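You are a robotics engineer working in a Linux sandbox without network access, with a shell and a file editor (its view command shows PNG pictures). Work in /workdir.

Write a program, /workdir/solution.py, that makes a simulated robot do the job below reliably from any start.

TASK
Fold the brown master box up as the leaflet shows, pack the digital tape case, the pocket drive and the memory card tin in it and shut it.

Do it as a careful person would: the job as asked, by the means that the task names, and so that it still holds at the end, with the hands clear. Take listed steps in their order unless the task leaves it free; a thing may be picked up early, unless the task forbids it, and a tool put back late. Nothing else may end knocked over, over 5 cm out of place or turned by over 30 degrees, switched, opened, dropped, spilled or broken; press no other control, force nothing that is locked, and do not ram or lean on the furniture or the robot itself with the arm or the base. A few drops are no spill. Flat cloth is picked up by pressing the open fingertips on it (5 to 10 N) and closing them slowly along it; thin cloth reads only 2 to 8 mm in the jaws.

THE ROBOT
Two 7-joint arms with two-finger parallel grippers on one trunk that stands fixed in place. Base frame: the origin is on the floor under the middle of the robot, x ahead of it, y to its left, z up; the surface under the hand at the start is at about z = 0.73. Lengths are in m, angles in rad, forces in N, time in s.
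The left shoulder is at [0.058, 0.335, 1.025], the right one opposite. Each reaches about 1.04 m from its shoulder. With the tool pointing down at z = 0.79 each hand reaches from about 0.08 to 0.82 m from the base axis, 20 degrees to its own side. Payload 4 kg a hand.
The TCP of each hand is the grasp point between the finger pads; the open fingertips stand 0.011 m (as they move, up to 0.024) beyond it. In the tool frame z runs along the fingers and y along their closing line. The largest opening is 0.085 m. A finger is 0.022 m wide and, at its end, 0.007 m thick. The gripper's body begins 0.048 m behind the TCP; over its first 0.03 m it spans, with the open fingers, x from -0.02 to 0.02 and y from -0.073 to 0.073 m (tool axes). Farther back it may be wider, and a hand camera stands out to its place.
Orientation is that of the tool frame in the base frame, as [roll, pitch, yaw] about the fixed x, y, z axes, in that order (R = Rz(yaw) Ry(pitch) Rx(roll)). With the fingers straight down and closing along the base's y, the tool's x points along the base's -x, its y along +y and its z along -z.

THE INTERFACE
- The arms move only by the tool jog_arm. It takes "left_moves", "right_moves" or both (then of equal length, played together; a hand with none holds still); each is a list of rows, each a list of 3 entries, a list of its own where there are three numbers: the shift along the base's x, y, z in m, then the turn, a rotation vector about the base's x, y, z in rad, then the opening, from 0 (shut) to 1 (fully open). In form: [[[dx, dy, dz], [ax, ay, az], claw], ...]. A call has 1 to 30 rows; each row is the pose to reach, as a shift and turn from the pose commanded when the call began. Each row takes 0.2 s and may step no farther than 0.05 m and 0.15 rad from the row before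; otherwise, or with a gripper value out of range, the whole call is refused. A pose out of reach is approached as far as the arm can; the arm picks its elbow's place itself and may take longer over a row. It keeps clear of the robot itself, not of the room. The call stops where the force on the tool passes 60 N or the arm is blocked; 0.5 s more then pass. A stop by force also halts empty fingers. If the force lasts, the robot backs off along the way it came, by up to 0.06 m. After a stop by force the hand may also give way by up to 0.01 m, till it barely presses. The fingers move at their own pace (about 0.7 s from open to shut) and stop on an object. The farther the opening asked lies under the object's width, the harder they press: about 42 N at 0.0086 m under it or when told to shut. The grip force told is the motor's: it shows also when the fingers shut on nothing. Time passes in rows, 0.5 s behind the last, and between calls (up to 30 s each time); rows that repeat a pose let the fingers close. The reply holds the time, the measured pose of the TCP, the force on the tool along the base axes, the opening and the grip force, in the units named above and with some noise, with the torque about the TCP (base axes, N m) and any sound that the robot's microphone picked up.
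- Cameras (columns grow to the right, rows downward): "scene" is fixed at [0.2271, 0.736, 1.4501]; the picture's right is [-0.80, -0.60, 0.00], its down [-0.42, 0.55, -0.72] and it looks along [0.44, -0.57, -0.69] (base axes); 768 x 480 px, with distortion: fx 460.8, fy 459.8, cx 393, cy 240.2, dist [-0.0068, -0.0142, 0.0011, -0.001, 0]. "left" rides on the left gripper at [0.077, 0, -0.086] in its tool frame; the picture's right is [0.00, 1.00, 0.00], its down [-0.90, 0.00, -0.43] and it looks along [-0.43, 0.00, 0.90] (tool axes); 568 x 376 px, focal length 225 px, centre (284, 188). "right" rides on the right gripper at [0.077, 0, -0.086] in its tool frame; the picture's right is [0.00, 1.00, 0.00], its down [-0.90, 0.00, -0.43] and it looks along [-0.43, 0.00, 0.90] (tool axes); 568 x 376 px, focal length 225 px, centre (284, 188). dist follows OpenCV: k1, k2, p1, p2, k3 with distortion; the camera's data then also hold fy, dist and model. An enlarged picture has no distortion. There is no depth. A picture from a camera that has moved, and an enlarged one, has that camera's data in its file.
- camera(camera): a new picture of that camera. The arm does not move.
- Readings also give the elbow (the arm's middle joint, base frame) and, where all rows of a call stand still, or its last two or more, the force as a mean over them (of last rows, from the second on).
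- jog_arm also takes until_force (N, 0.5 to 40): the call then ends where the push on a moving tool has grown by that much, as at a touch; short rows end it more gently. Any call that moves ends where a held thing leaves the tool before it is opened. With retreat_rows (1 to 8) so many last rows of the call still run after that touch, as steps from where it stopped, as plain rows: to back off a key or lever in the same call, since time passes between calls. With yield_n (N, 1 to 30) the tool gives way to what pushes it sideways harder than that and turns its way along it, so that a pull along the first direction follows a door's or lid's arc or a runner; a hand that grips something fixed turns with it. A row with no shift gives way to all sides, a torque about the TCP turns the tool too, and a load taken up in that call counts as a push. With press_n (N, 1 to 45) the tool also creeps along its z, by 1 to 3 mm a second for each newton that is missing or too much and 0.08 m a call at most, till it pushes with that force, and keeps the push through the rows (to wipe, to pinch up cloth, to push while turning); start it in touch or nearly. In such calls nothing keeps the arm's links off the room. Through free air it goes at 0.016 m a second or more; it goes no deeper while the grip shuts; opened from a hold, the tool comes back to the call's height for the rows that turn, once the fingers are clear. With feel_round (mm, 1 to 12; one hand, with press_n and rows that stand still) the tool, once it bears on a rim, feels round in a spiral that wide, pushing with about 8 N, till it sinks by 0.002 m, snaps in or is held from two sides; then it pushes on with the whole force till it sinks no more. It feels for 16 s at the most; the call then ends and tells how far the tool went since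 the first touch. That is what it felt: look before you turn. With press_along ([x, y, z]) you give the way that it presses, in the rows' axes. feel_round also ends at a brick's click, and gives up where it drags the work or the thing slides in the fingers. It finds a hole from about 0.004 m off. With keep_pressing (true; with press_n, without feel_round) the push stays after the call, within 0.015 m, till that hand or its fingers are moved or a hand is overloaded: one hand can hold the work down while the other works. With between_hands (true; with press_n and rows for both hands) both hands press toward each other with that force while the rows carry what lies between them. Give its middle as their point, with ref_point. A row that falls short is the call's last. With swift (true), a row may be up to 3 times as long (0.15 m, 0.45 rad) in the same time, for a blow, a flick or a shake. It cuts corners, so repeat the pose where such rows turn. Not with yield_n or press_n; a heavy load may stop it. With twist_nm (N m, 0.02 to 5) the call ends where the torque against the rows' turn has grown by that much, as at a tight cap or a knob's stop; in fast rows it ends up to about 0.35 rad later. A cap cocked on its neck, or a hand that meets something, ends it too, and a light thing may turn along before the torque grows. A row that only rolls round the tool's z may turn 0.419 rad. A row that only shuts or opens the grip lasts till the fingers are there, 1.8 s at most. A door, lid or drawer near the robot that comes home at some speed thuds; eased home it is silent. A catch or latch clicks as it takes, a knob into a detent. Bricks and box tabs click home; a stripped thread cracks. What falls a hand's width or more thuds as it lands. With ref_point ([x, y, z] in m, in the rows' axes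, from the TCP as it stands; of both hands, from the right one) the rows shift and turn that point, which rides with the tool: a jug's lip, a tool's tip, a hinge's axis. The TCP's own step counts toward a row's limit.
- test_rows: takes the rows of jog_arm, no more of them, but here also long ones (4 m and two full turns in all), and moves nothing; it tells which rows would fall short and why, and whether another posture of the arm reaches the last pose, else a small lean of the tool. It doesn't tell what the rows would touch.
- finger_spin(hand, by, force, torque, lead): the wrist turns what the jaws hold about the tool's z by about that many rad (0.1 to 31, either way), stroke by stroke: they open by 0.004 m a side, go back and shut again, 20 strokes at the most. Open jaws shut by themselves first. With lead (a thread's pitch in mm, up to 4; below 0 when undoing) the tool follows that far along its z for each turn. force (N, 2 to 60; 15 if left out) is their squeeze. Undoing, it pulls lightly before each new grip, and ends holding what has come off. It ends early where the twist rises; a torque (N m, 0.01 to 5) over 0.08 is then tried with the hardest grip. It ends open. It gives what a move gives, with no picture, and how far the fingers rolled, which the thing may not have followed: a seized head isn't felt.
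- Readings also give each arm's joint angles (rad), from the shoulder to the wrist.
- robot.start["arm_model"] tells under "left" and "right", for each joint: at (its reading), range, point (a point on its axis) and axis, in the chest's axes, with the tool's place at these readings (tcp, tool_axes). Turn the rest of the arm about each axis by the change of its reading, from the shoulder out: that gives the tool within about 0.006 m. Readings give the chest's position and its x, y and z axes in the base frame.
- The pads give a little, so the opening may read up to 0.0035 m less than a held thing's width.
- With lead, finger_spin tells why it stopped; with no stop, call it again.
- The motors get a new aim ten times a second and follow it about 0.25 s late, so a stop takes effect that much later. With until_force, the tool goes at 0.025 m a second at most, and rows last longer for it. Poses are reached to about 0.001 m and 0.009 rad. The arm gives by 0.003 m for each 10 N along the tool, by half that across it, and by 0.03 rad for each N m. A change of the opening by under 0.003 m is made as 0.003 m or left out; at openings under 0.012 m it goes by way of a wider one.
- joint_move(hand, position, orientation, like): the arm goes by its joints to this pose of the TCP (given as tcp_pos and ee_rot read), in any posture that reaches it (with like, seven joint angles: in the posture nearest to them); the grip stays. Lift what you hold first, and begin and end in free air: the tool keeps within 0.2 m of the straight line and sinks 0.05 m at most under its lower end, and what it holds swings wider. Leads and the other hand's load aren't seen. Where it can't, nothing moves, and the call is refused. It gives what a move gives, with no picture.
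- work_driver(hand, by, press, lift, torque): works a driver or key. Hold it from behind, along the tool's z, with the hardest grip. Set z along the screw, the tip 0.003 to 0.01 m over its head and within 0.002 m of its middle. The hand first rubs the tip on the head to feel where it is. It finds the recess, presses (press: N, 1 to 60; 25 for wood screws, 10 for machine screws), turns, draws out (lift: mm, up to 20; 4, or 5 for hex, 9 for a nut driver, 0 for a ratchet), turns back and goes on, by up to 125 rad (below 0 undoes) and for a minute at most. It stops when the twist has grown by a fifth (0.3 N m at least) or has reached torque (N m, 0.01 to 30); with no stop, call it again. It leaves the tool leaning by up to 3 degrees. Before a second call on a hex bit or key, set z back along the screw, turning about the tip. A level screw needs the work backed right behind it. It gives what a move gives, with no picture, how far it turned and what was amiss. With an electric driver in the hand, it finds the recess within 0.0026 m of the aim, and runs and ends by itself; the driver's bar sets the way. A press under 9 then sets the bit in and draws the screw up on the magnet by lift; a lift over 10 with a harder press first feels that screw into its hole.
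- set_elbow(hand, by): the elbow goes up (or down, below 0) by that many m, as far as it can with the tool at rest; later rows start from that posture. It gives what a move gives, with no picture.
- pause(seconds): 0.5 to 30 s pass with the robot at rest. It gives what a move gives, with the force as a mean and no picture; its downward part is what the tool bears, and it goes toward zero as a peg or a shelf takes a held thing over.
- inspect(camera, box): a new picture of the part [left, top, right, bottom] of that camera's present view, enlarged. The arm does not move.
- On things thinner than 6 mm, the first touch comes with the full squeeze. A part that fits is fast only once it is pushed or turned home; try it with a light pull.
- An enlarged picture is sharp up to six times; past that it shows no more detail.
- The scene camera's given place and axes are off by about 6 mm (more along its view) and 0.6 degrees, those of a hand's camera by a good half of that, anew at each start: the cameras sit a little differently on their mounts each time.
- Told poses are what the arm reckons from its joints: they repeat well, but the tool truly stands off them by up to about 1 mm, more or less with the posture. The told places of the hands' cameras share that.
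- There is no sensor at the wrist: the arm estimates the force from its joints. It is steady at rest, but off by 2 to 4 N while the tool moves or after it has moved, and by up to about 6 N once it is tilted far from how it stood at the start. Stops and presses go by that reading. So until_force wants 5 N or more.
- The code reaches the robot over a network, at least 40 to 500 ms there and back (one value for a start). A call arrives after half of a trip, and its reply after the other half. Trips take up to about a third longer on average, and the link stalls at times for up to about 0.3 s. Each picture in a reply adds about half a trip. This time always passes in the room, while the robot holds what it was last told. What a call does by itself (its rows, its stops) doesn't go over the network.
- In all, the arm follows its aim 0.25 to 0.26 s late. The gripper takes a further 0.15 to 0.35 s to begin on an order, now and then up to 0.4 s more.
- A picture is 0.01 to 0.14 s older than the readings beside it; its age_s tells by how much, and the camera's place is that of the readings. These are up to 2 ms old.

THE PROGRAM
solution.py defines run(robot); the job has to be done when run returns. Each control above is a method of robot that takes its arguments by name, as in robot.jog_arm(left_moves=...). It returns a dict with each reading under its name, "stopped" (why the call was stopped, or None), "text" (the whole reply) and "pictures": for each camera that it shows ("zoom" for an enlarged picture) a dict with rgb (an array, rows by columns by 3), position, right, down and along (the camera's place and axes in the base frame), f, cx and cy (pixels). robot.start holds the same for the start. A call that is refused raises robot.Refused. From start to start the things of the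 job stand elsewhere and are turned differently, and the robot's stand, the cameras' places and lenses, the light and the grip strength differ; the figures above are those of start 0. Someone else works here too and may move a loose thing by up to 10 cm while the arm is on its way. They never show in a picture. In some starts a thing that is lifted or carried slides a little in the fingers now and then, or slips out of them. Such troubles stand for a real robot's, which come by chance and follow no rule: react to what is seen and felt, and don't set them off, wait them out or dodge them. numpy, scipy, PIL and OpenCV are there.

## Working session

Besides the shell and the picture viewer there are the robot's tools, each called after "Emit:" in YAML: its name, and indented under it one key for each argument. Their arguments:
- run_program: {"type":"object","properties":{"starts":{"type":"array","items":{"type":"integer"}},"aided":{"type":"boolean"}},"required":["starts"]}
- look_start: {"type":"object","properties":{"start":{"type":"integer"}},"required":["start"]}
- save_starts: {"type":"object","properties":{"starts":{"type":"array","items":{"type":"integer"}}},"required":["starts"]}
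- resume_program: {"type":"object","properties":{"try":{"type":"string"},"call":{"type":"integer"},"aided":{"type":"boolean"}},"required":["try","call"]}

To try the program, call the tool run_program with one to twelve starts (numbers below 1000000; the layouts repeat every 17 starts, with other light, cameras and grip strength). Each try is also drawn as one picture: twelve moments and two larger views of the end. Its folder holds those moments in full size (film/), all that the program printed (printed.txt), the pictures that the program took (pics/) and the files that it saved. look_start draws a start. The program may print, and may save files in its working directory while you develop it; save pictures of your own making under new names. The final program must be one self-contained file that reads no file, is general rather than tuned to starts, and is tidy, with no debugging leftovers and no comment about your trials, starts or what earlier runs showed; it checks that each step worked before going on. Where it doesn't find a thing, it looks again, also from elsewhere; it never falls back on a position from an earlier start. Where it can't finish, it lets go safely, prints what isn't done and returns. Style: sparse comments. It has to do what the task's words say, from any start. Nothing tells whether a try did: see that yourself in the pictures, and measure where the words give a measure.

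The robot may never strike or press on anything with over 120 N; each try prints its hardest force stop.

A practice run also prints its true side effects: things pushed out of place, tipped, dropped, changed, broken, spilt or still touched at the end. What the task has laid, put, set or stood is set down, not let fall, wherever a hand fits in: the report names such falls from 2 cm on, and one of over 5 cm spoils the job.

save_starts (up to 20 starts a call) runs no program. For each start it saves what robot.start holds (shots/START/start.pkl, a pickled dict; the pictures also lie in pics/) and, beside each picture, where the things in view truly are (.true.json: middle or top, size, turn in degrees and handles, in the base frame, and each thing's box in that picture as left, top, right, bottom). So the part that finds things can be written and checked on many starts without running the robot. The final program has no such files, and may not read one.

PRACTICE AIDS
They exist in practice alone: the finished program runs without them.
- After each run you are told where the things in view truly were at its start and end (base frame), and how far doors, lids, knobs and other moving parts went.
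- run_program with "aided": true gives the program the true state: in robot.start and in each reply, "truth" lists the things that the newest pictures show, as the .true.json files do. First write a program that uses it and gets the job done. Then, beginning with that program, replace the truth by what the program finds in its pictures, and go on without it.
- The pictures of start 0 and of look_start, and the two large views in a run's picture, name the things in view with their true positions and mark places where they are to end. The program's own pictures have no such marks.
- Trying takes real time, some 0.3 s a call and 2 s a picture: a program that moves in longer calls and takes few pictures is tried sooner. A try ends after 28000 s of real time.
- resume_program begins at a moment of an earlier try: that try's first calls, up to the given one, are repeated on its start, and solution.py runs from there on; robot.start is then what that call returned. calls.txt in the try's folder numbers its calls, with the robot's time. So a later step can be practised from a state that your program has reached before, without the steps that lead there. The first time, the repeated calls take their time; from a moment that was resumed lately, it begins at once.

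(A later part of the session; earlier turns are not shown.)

```bash
cd /workdir; ls; ls runs | tail -5; wc -l src/*.py dev/hooks.py
```

```text
__pycache__
dev
pics
runs
shots
solution.py
src
start0
v
038_start1
039_start1
040_start1
041_start1
042_start1
  160 src/a_head.py
   83 src/b_arms.py
  245 src/c_vision.py
  480 src/d_job.py
   59 dev/hooks.py
 1027 total
```

```bash
cd /workdir; cat src/a_head.py src/b_arms.py
```

```text
"""Folds the mailer box by its leaflet, packs the three masters and shuts it.

Lengths are in mm and angles in degrees, except at the robot's interface. The box frame has its origin on
the table under the middle of the base, X across the box and Y from the front wall toward the lid.
"""
import re

import cv2
import numpy as np
from scipy.spatial.transform import Rotation

LEFT, RIGHT = "left", "right"
EX, EY, EZ = np.eye(3)
DOWN = np.diag([-1.0, 1.0, -1.0])
SHOULDER = {LEFT: np.array([58.0, 335.0, 1025.0]), RIGHT: np.array([58.0, -335.0, 1025.0])}
WRIST_BEHIND_TCP, WRIST_REACH = 310.0, 722.0
FULL_OPENING = 85.0
TABLE_Z = 730.0
CARD = 3.0


class Failed(Exception):
    pass


def unit(angle):
    return np.array([np.cos(np.radians(angle)), np.sin(np.radians(angle))])


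def turn(vector):
    return Rotation.from_rotvec(np.radians(vector)).as_matrix()


def turn_of(matrix):
    return np.degrees(Rotation.from_matrix(matrix).as_rotvec())


def yawed(angle):
    c, s = unit(angle)
    return np.array([[c, -s, 0], [s, c, 0], [0, 0, 1]])


def wrapped(angle, period=360):
    return (angle + period / 2) % period - period / 2


def mirrored(half):
    return half + [(-x, y) for x, y in reversed(half)]


def blank_panels():
    """name: (parent, point on the crease, direction away from the crease, outline in the flat blank)"""
    panels = {
        "base": (None, (0, 86.5), (0, -1), mirrored([(96.5, 86.5), (96.5, -86.5)])),
        "front": ("base", (0, -86.5), (0, -1), mirrored([(98.5, -86.5), (98.5, -140.2)])),
        "top": ("front", (0, -140.2), (0, -1), mirrored([(97, -140.2), (95, -146.7)])),
        "inner": ("top", (0, -146.7), (0, -1), mirrored([(93.8, -146.7), (91, -198.5)])),
        "back": (None, (0, 86.5), (0, 1), mirrored([(97, 86.5), (97, 140.2)])),
        "lid": ("back", (0, 140.2), (0, 1), mirrored([(93, 140.2), (93, 301.3)])),
        "flap": ("lid", (0, 301.3), (0, 1), mirrored([(87.5, 301.3), (76, 347.5)])),
    }
    side = [(96.5, -83.5), (149, -83.5), (149, 83.5), (96.5, 83.5)]
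    ear = [(99.5, 83.5), (148.3, 83.5), (148.3, 123.3), (138.3, 143.3), (99.5, 143.3)]
    wing = [(92, 147), (101, 148.5), (109.5, 154), (119, 164), (129, 178), (137.5, 195), (137.5, 279.5), (92, 296.4)]
    for sx in (-1, 1):
        panels["tab", sx] = ("inner", (0, -198.5), (0, -1),
                             [(sx * x, y) for x, y in ((36, -198.5), (71, -198.5), (70, -201.5), (37, -201.5))])
        panels["side", sx] = ("base", (sx * 96.5, 0), (sx, 0), [(sx * x, y) for x, y in side])
        panels["wing", sx] = ("lid", (sx * 91.5, 0), (sx, 0), [(sx * x, y) for x, y in wing])
        for sy in (-1, 1):
            panels["ear", sx, sy] = (("side", sx), (0, sy * 83.5), (0, sy), [(sx * x, sy * y) for x, y in ear])
    return panels


PANELS = blank_panels()


def outline_samples(outline, spacing=5.0):
    """Points along an outline, and the outline's direction at each."""
    corners = np.array([(*c, CARD / 2) for c in outline])
    points, along = [], []
    for a, b in zip(corners, np.roll(corners, -1, 0)):
        length = np.linalg.norm(b - a)
        n = max(1, round(length / spacing))
        points += [a + (b - a) * (i + 0.5) / n for i in range(n)]
        along += [(b - a) / length] * n
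    return np.array(points), np.array(along), corners


SAMPLES = {name: outline_samples(panel[3]) for name, panel in PANELS.items()}


class Frame:
    """A place and heading on the table."""

    def __init__(self, x, y, yaw, z=TABLE_Z):
        self.x, self.y, self.yaw, self.z = x, y, yaw, z

    def world(self, point):
        return np.asarray(point) @ yawed(self.yaw).T + (self.x, self.y, self.z)

    def local(self, point):
        return (np.asarray(point) - (self.x, self.y, self.z)) @ yawed(self.yaw)

    def hand(self, tip, yaw, opening=0.0, lean=(0, 0), finger=None):
        """The hand's pose with its fingertips' middle at tip, or else the pad's end of the finger that lies
        toward the direction finger. lean is how far the hand's body leans toward X and Y."""
        pose = np.array([0, 0, 0, *(yawed(self.yaw)[:2, :2] @ lean), yaw + self.yaw, opening], float)
        axes = tool_axes(pose)
        side = 0 if finger is None else np.sign(axes[:, 1] @ yawed(self.yaw) @ (*finger, 0))
        pose[:3] = self.world(tip) - axes @ (0, side * opening / 2, finger_reach(opening))
        return pose


class Box(Frame):
    """The box as last seen: its frame and the angle of each crease ("base" is how far it is rocked back)."""

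    def __init__(self, x, y, yaw, z=TABLE_Z, angles=None):
        super().__init__(x, y, yaw, z)
        self.angles = dict(angles or {name: 0.0 for name in PANELS})

    def changed(self, steps):
        box = Box(self.x, self.y, self.yaw, self.z, self.angles)
        for name, step in steps.items():
            if name in PANELS:
                box.angles[name] += step
            else:
                setattr(box, name, getattr(box, name) + step)
        return box

    def placements(self):
        placed = {None: (yawed(self.yaw), np.array([self.x, self.y, self.z]))}
        for name, (parent, point, out, _) in PANELS.items():
            axes, origin = placed[parent]
            if self.angles[name]:
                bend = cv2.Rodrigues(np.radians(self.angles[name]) * np.array([out[1], -out[0], 0.0]))[0]
                crease = np.array([*point, CARD / 2])
                axes, origin = axes @ bend, origin + axes @ (crease - bend @ crease)
            placed[name] = axes, origin
        return placed


# A hand's pose is [x, y, z of the TCP, lean toward x, lean toward y, yaw (unwrapped), opening].
def tool_axes(pose):
    return turn((-pose[4], pose[3], 0)) @ yawed(pose[5]) @ DOWN


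def finger_reach(opening):
    """How far the fingertips stand beyond the TCP."""
    return np.sqrt(57.15 ** 2 - (opening / 2 - 5.7) ** 2) - 32.67


def shifted(pose, shift=(0, 0, 0), opening=None):
    return np.array([*(pose[:3] + shift), *pose[3:6], pose[6] if opening is None else opening])


def wrist_distance(hand, pose):
    return np.linalg.norm(pose[:3] - WRIST_BEHIND_TCP * tool_axes(pose)[:, 2] - SHOULDER[hand])


class Arms:
    """Turns paths of poses into rows, and keeps the last reading."""

    def __init__(self, robot):
        self.robot = robot
        self.reading = robot.start
        self.aim = {hand: np.zeros(7) for hand in SHOULDER}
        self.clicks = 0
        for hand in SHOULDER:
            self.aim[hand][6] = min(self.width(hand), FULL_OPENING)
            self.settle(hand)

    def pose(self, hand):
        axes = Rotation.from_euler("xyz", self.reading[hand + "_ee_rot"]).as_matrix()
        up = -axes[:, 2]
        lean = up[:2] * np.degrees(np.arccos(np.clip(up[2], -1, 1))) / max(np.linalg.norm(up[:2]), 1e-9)
        flat = turn((-lean[1], lean[0], 0)).T @ axes @ DOWN
        yaw = self.aim[hand][5] + wrapped(np.degrees(np.arctan2(flat[1, 0], flat[0, 0])) - self.aim[hand][5])
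        return np.array([*np.multiply(self.reading[hand + "_tcp_pos"], 1000), *lean, yaw, self.aim[hand][6]])

    def settle(self, hand):
        """Counts further moves from where the hand really stands."""
        self.aim[hand] = self.pose(hand)

    def force(self, hand):
        return np.array(self.reading[hand + "_force"])

    def width(self, hand):
        return self.reading[hand + "_gripper_width"] * 1000

    def note(self, reading):
        self.reading = reading
        self.clicks += str(reading.get("heard") or "").count("click")

    def wait(self, seconds):
        self.note(self.robot.pause(seconds=seconds))

    def move(self, hand, *path, **options):
        return self.move_both({hand: path}, **options)

    def move_both(self, paths, step=45.0, hold=0, carrying=False, **options):
        """Returns None, or why the move ended early: "touch", "slip", "reach" or "blocked"."""
        hands = list(paths)
        last = np.array([self.aim[hand] for hand in hands])
        rows = []
        for i in range(max(map(len, paths.values()))):
            goal = np.array([paths[hand][min(i, len(paths[hand]) - 1)] for hand in hands])
            change = goal - last
            swing = np.linalg.norm(change[:, 3:5], axis=1) + np.abs(change[:, 5])
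            n = int(np.ceil(max(np.linalg.norm(change[:, :3], axis=1).max() / step, swing.max() / 8, 1) - 1e-6))
            rows += [last + change * (j + 1) / n for j in range(n)]
            last = goal
        rows += [last] * hold
        while rows:
            start = np.array([self.aim[hand] for hand in hands])
            batch = rows[:30]
            wide = [i for i, row in enumerate(batch) if np.abs(row - start)[:, 3:6].sum(1).max() > 165]
            batch = batch[:max(1, wide[0])] if wide else batch
            moves = {hand + "_moves": [self.row(start[k], row[k]) for row in batch] for k, hand in enumerate(hands)}
            self.note(self.robot.jog_arm(**moves, **options))
            stopped = self.reading["stopped"] or ""
            short = any("reach" in key for key in self.reading)
            found = re.search(r"row (\d+)", stopped)
            done = min(int(found.group(1)), len(batch)) if found else len(batch)
            for k, hand in enumerate(hands):
                self.aim[hand] = batch[done - 1][k].copy()
                if stopped or short:
                    self.settle(hand)
            if "left the tool" in stopped and not carrying:
                return self.move_both({hand: [row[k] for row in rows[done - 1:]] for k, hand in enumerate(hands)},
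                                      step=step, **options)
            if stopped or short:
                return ("slip" if "left the tool" in stopped else "touch" if "as was asked" in stopped
                        else "blocked" if stopped else "reach")
            rows = rows[len(batch):]
        return None

    @staticmethod
    def row(start, pose):
        spin = np.radians(turn_of(tool_axes(pose) @ tool_axes(start).T))
        return [((pose[:3] - start[:3]) / 1000).tolist(), spin.tolist(), float(np.clip(pose[6] / FULL_OPENING, 0, 1))]
```

```bash
cd /workdir; cat src/c_vision.py
```

```text
class Picture:
    """A picture with its camera. error is the camera's shift and turn on its mount, in its own axes."""

    def __init__(self, camera, data, error):
        self.camera, self.data = camera, data
        self.told = np.array([data["right"], data["down"], data["along"]], float).T
        self.mount(error)
        self.rgb = cv2.GaussianBlur(np.asarray(data["rgb"], np.float32), (0, 0), 0.7)
        red, green, blue = cv2.split(cv2.GaussianBlur(self.rgb, (0, 0), 0.8) + 2)
        self.table = ((green > 1.1 * red) & (green > 0.88 * blue) & (green > 14)).astype(np.float32)
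        self.card = ((red > 1.1 * green) & (red < 1.75 * green) & (green > 1.08 * blue) & (green < 2.3 * blue)
                     & (red > 28)).astype(np.float32)
        seen = self.table > 0
        self.warmth = self.rgb[..., 0] - self.rgb[..., 1] * (np.median(red[seen] / green[seen]) if seen.any() else 0.6)

    def mount(self, error):
        self.position = np.multiply(self.data["position"], 1000) + self.told @ error[:3]
        self.axes = self.told @ cv2.Rodrigues(np.radians(error[3:]))[0]

    def project(self, points):
        """Pixel places of points; NaN for those behind the camera."""
        seen = (points - self.position) @ self.axes
        depth = np.where(seen[..., 2] > 15, seen[..., 2], np.nan)
        x, y = seen[..., 0] / depth, seen[..., 1] / depth
        if "dist" in self.data:
            k1, k2, p1, p2, k3 = self.data["dist"]
            r2 = np.minimum(x * x + y * y, 2.0)
            gain = 1 + r2 * (k1 + r2 * (k2 + r2 * k3))
            x, y = x * gain + 2 * p1 * x * y + p2 * (r2 + 2 * x * x), y * gain + p1 * (r2 + 2 * y * y) + 2 * p2 * x * y
        data = self.data
        return np.stack([data["cx"] - 0.5 + data["f"] * x, data["cy"] - 0.5 + data.get("fy", data["f"]) * y], -1)

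    def inside(self, pixels, margin=3):
        height, width = self.card.shape
        return ((pixels >= margin) & (pixels <= (width - 1 - margin, height - 1 - margin))).all(-1)

    def on_plane(self, image, points):
        return sample(image, self.project(points))


def sample(image, pixels):
    pixels = np.nan_to_num(pixels, nan=-9).clip(-9, 9999).astype(np.float32)
    return cv2.remap(image, pixels if pixels.ndim == 3 else pixels[None], None, cv2.INTER_LINEAR)[
        slice(None) if pixels.ndim == 3 else 0]


def edge_points(box):
    """The outline samples of all panels in the world: points, directions along the outline, panel normals."""
    placed = box.placements()
    points = [SAMPLES[name][0] @ placed[name][0].T + placed[name][1] for name in PANELS]
    along = [SAMPLES[name][1] @ placed[name][0].T for name in PANELS]
    normals = [np.broadcast_to(placed[name][0][:, 2], p.shape) for name, p in zip(PANELS, points)]
    return np.vstack(points), np.vstack(along), np.vstack(normals)


def draw_box(box, project, shape):
    mask = np.zeros(shape, np.uint8)
    for name, (axes, origin) in box.placements().items():
        if name is not None:
            rim = np.vstack([SAMPLES[name][0], SAMPLES[name][2]])
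            pixels = project(np.vstack([rim + EZ * CARD / 2, rim - EZ * CARD / 2]) @ axes.T + origin)
            pixels = pixels[np.isfinite(pixels[:, 0])].clip(-8000, 8000)
            if len(pixels) > 2:
                cv2.fillConvexPoly(mask, cv2.convexHull(np.round(pixels * 8).astype(np.int32)), 1, shift=3)
    return mask


def match_outline(picture, box, search):
    """Pairs the box's outline against the table with card-to-table edges within search pixels.
    Returns the samples' numbers and faces, the edges' pixels and normals, and how many were looked for."""
    points, along, normals = edge_points(box)
    middle = picture.project(points)
    tangent = picture.project(points + along) - middle
    across = tangent[:, ::-1] * (1, -1) / np.maximum(np.linalg.norm(tangent, axis=1, keepdims=True), 1e-9)
    index = np.tile(np.arange(len(points)), 2)
    across = np.vstack([across, -across])
    face = np.sign(((picture.project(points + normals) - middle)[index] * across).sum(1)) * CARD / 2
    pixels = picture.project(points[index] + normals[index] * face[:, None])
    cover = draw_box(box, picture.project, picture.card.shape).astype(np.float32)
    free = picture.inside(pixels, 5)
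    for gap in (2.0, 4.5):
        free &= sample(cover, pixels + across * gap) < 0.2
    index, face, pixels, across = index[free], face[free], pixels[free], across[free]
    if not len(index):
        return index, face, pixels, across, 0
    offsets = np.arange(-search - 3, search + 3.1, 0.5)
    line = pixels[:, None] + across[:, None] * offsets[:, None]
    warmth, table, card = (sample(image, line) for image in (picture.warmth, picture.table, picture.card))
    drop = warmth[:, 4:-8] - warmth[:, 8:-4]
    valid = (np.maximum(card[:, :-12], card[:, 3:-9]) > 0.6) & (table[:, 12:] > 0.6) & (drop > 4)
    valid[:, [0, -1]] = False
    valid[:, 1:-1] &= (drop[:, 1:-1] >= drop[:, :-2]) & (drop[:, 1:-1] > drop[:, 2:])
    best = np.argmax(valid * drop / (1 + (offsets[6:-6] / search) ** 2), axis=1)
    rows = np.flatnonzero(valid.any(1))
    before, peak, after = (drop[rows, best[rows] + k] for k in (-1, 0, 1))
    offset = offsets[6:-6][best[rows]] + 0.25 * (before - after) / (before - 2 * peak + after)
    return index[rows], face[rows], pixels[rows] + across[rows] * offset[:, None], across[rows], len(index)


def fit_box(pictures, box, slack, errors=None, searches=(10, 6, 3, 2)):
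    """Fits the box's outline to the pictures. slack names what may change, with its likely size; errors, if
    given, holds the cameras' mount errors, which are then fitted too.
    Returns the box, the share and number of outline points that match, and each value's uncertainty."""
    cameras = sorted({picture.camera for picture in pictures}) if errors is not None else []
    prior = np.array(list(slack.values()) + [s for camera in cameras for s in MOUNT_SLACK[camera]], float)
    values = np.array([0.0] * len(slack) + [e for camera in cameras for e in errors[camera]])

    def apply(values):
        for picture in pictures if cameras else ():
            at = len(slack) + 6 * cameras.index(picture.camera)
            errors[picture.camera] = values[at:at + 6].copy()
            picture.mount(errors[picture.camera])
        return box.changed(dict(zip(slack, values)))

    def misses(values):
        points, _, normals = edge_points(apply(values))
        return np.nan_to_num(np.concatenate([
            ((picture.project(points[index] + normals[index] * face[:, None]) - pixels) * across).sum(1)
            for picture, (index, face, pixels, across, _) in zip(pictures, matches)]))

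    for search in searches:
        now = apply(values)
        matches = [match_outline(picture, now, search) for picture in pictures]
        miss = misses(values)
        slope = np.array([(misses(values + 0.05 * e) - miss) / 0.05 for e in np.eye(len(values))]).T
        step = np.zeros(len(values))
        for scale in (search / 2, search / 3, search / 4, search / 4):
            weight = 1 / (1 + ((miss + slope @ step) / scale) ** 2) ** 2
            normal = slope.T @ (slope * weight[:, None]) + np.diag(prior ** -2)
            step = -np.linalg.solve(normal, slope.T @ (weight * miss) + values * prior ** -2)
        values = values + step
    matched = int((np.abs(misses(values)) < 1.0).sum())
    share = matched / max(1, sum(match[4] for match in matches))
    return apply(values), share, matched, dict(zip(slack, np.sqrt(np.diag(np.linalg.inv(normal)))))


MOUNT_SLACK = {LEFT: [4] * 3 + [0.4] * 3, RIGHT: [4] * 3 + [0.4] * 3, "scene": [7, 7, 12] + [0.7] * 3}
CELL = 4.0
GRID = np.stack(np.meshgrid(np.arange(100, 1150, CELL), np.arange(-650, 950, CELL), indexing="ij"), -1)


def plan_view(picture, image, z):
    return picture.on_plane(image, np.dstack([GRID, np.full(GRID.shape[:2], z)]))


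def search_box(pictures, box, yaws):
    """The best match of the box's shadow, at any place and at these headings, with the card in the pictures."""
    half, best = 95, (-np.inf, box)
    views = [plan_view(picture, picture.card - picture.table, box.z) for picture in pictures]
    views = [cv2.copyMakeBorder(view, *[half] * 4, cv2.BORDER_CONSTANT) for view in views]
    for yaw in yaws:
        score, guess = 0, Box(box.x, box.y, yaw, box.z, box.angles)
        for picture, view in zip(pictures, views):
            def shadow(points, eye=picture.position):
                ground = eye + (points - eye) * ((eye[2] - box.z) / np.maximum(eye[2] - points[:, 2:], 20))
                return ((ground[:, :2] - (box.x, box.y)) / CELL + half)[:, ::-1]
            shape = draw_box(guess, shadow, (2 * half + 1, 2 * half + 1))
            pattern = 2.0 * shape - cv2.dilate(shape, np.ones((13, 13))) - 0.6 * cv2.erode(shape, np.ones((13, 13)))
            score = score + cv2.matchTemplate(view, pattern.astype(np.float32), cv2.TM_CCORR)
        cell = np.unravel_index(np.argmax(score), score.shape)
        if score[cell] > best[0]:
            best = score[cell], Box(*GRID[cell], yaw, box.z, box.angles)
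    return best[1]


def outline_off_card(picture, box):
    """How many outline points have bare table on their inner side."""
    points = edge_points(box)[0]
    cover = cv2.erode(draw_box(box, picture.project, picture.card.shape), np.ones((5, 5))).astype(np.float32)
    inner = [picture.project(points + step) for step in (8 * EX, -8 * EX, 8 * EY, -8 * EY)]
    return int(np.any([(sample(cover, p) > 0.9) & (sample(picture.table, p) > 0.9) for p in inner], 0).sum())


def crease_scores(picture, box, name, angles):
    """How well the panel's cut edges agree with edges in the picture, at each angle of its crease."""
    _, point, out, _ = PANELS[name]
    points, along, _ = SAMPLES[name]
    free = (points[:, :2] - point) @ out > 12
    shade = np.log(picture.rgb + 12)
    scores = []
    for angle in angles:
        axes, origin = box.changed({name: angle - box.angles[name]}).placements()[name]
        strength = []
        for face in (-CARD / 2, CARD / 2):
            rim = (points[free] + EZ * face) @ axes.T + origin
            pixels = picture.project(rim)
            tangent = picture.project(rim + along[free] @ axes.T) - pixels
            across = 0.8 * tangent[:, ::-1] * (1, -1) / np.maximum(np.linalg.norm(tangent, axis=1, keepdims=True), 1e-9)
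            step = np.linalg.norm(sample(shade, pixels + across) - sample(shade, pixels - across), axis=1)
            strength.append(np.tanh(step / 0.3) * picture.inside(pixels))
        scores.append(np.mean(strength))
    return np.array(scores)


class Item:
    def __init__(self, name, length, width, colour, slot, heading):
        self.name, self.length, self.width, self.colour = name, length, width, colour
        self.slot, self.heading = slot, heading


ITEM_HEIGHT = 16.0
ITEMS = [Item("digital tape case", 80, 56, "grey", (0, 48), 0),
         Item("pocket drive", 76, 48, "blue", (-32, -26), 90),
         Item("memory card tin", 60, 40, "red", (35, -26), 90)]


def item_colours(picture, item):
    """Masks of the item's body colour and of the colours of labels."""
    red, green, blue = cv2.split(picture.rgb + 3)
    card = picture.card > 0
    tan = np.median(red[card] / blue[card]) if card.any() else 2.0
    is_red = (red > 1.8 * green) & (green < 0.75 * tan * blue)
    is_blue = (blue > 2.6 * red / tan) & (blue > 1.05 * green)
    grey = (red < 0.78 * tan * blue) & (green < 1.17 * red) & ~is_red & ~is_blue
    pale = grey & (green > 0.6 * np.median(green[card] if card.any() else green))
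    body = {"red": is_red, "blue": is_blue, "grey": grey}[item.colour]
    return body.astype(np.float32), pale.astype(np.float32)


def find_item(pictures, item, z, near=None):
    """The item's frame (X along it) and the quality of the match; near limits and refines the search."""
    cell, grid, yaws = CELL, GRID, np.arange(-90, 90, 10)
    if near is not None:
        cell, yaws = 1.0, near.yaw + np.arange(-14, 15, 2)
        grid = np.stack(np.meshgrid(np.arange(-75, 76.0), np.arange(-75, 76.0), indexing="ij"), -1) + (near.x, near.y)
    points = np.dstack([grid, np.full(grid.shape[:2], z + ITEM_HEIGHT / 2)])
    half = int(62 / cell)
    offsets = np.stack(np.meshgrid(*[np.arange(-half, half + 1) * cell] * 2, indexing="ij"), -1)
    best = -np.inf, None
    for picture in pictures:
        body, pale = (picture.on_plane(mask, points) for mask in item_colours(picture, item))
        whole = np.maximum(body, pale)
        for yaw in yaws:
            depth = ((item.length / 2, item.width / 2) - np.abs(offsets @ yawed(yaw)[:2, :2])).min(-1)
            core, rim, ring = (np.clip(np.minimum(depth - low, high - depth) / cell + 0.5, 0, 1).astype(np.float32)
                               for low, high in ((8, 99), (0, 8), (-10, 0)))
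            mean = lambda image, zone: cv2.filter2D(image, -1, zone / zone.sum(), borderType=cv2.BORDER_CONSTANT)
            typical = mean(pale, core) if item.colour == "grey" else mean(body, core + rim)
            score = np.minimum(2 * typical, 1) * (0.6 * mean(whole, rim) + 0.4 * mean(whole, core) - mean(whole, ring))
            at = np.unravel_index(np.argmax(score), score.shape)
            if score[at] > best[0]:
                best = score[at], Frame(*grid[at], yaw, z)
    return best[1], best[0]
```

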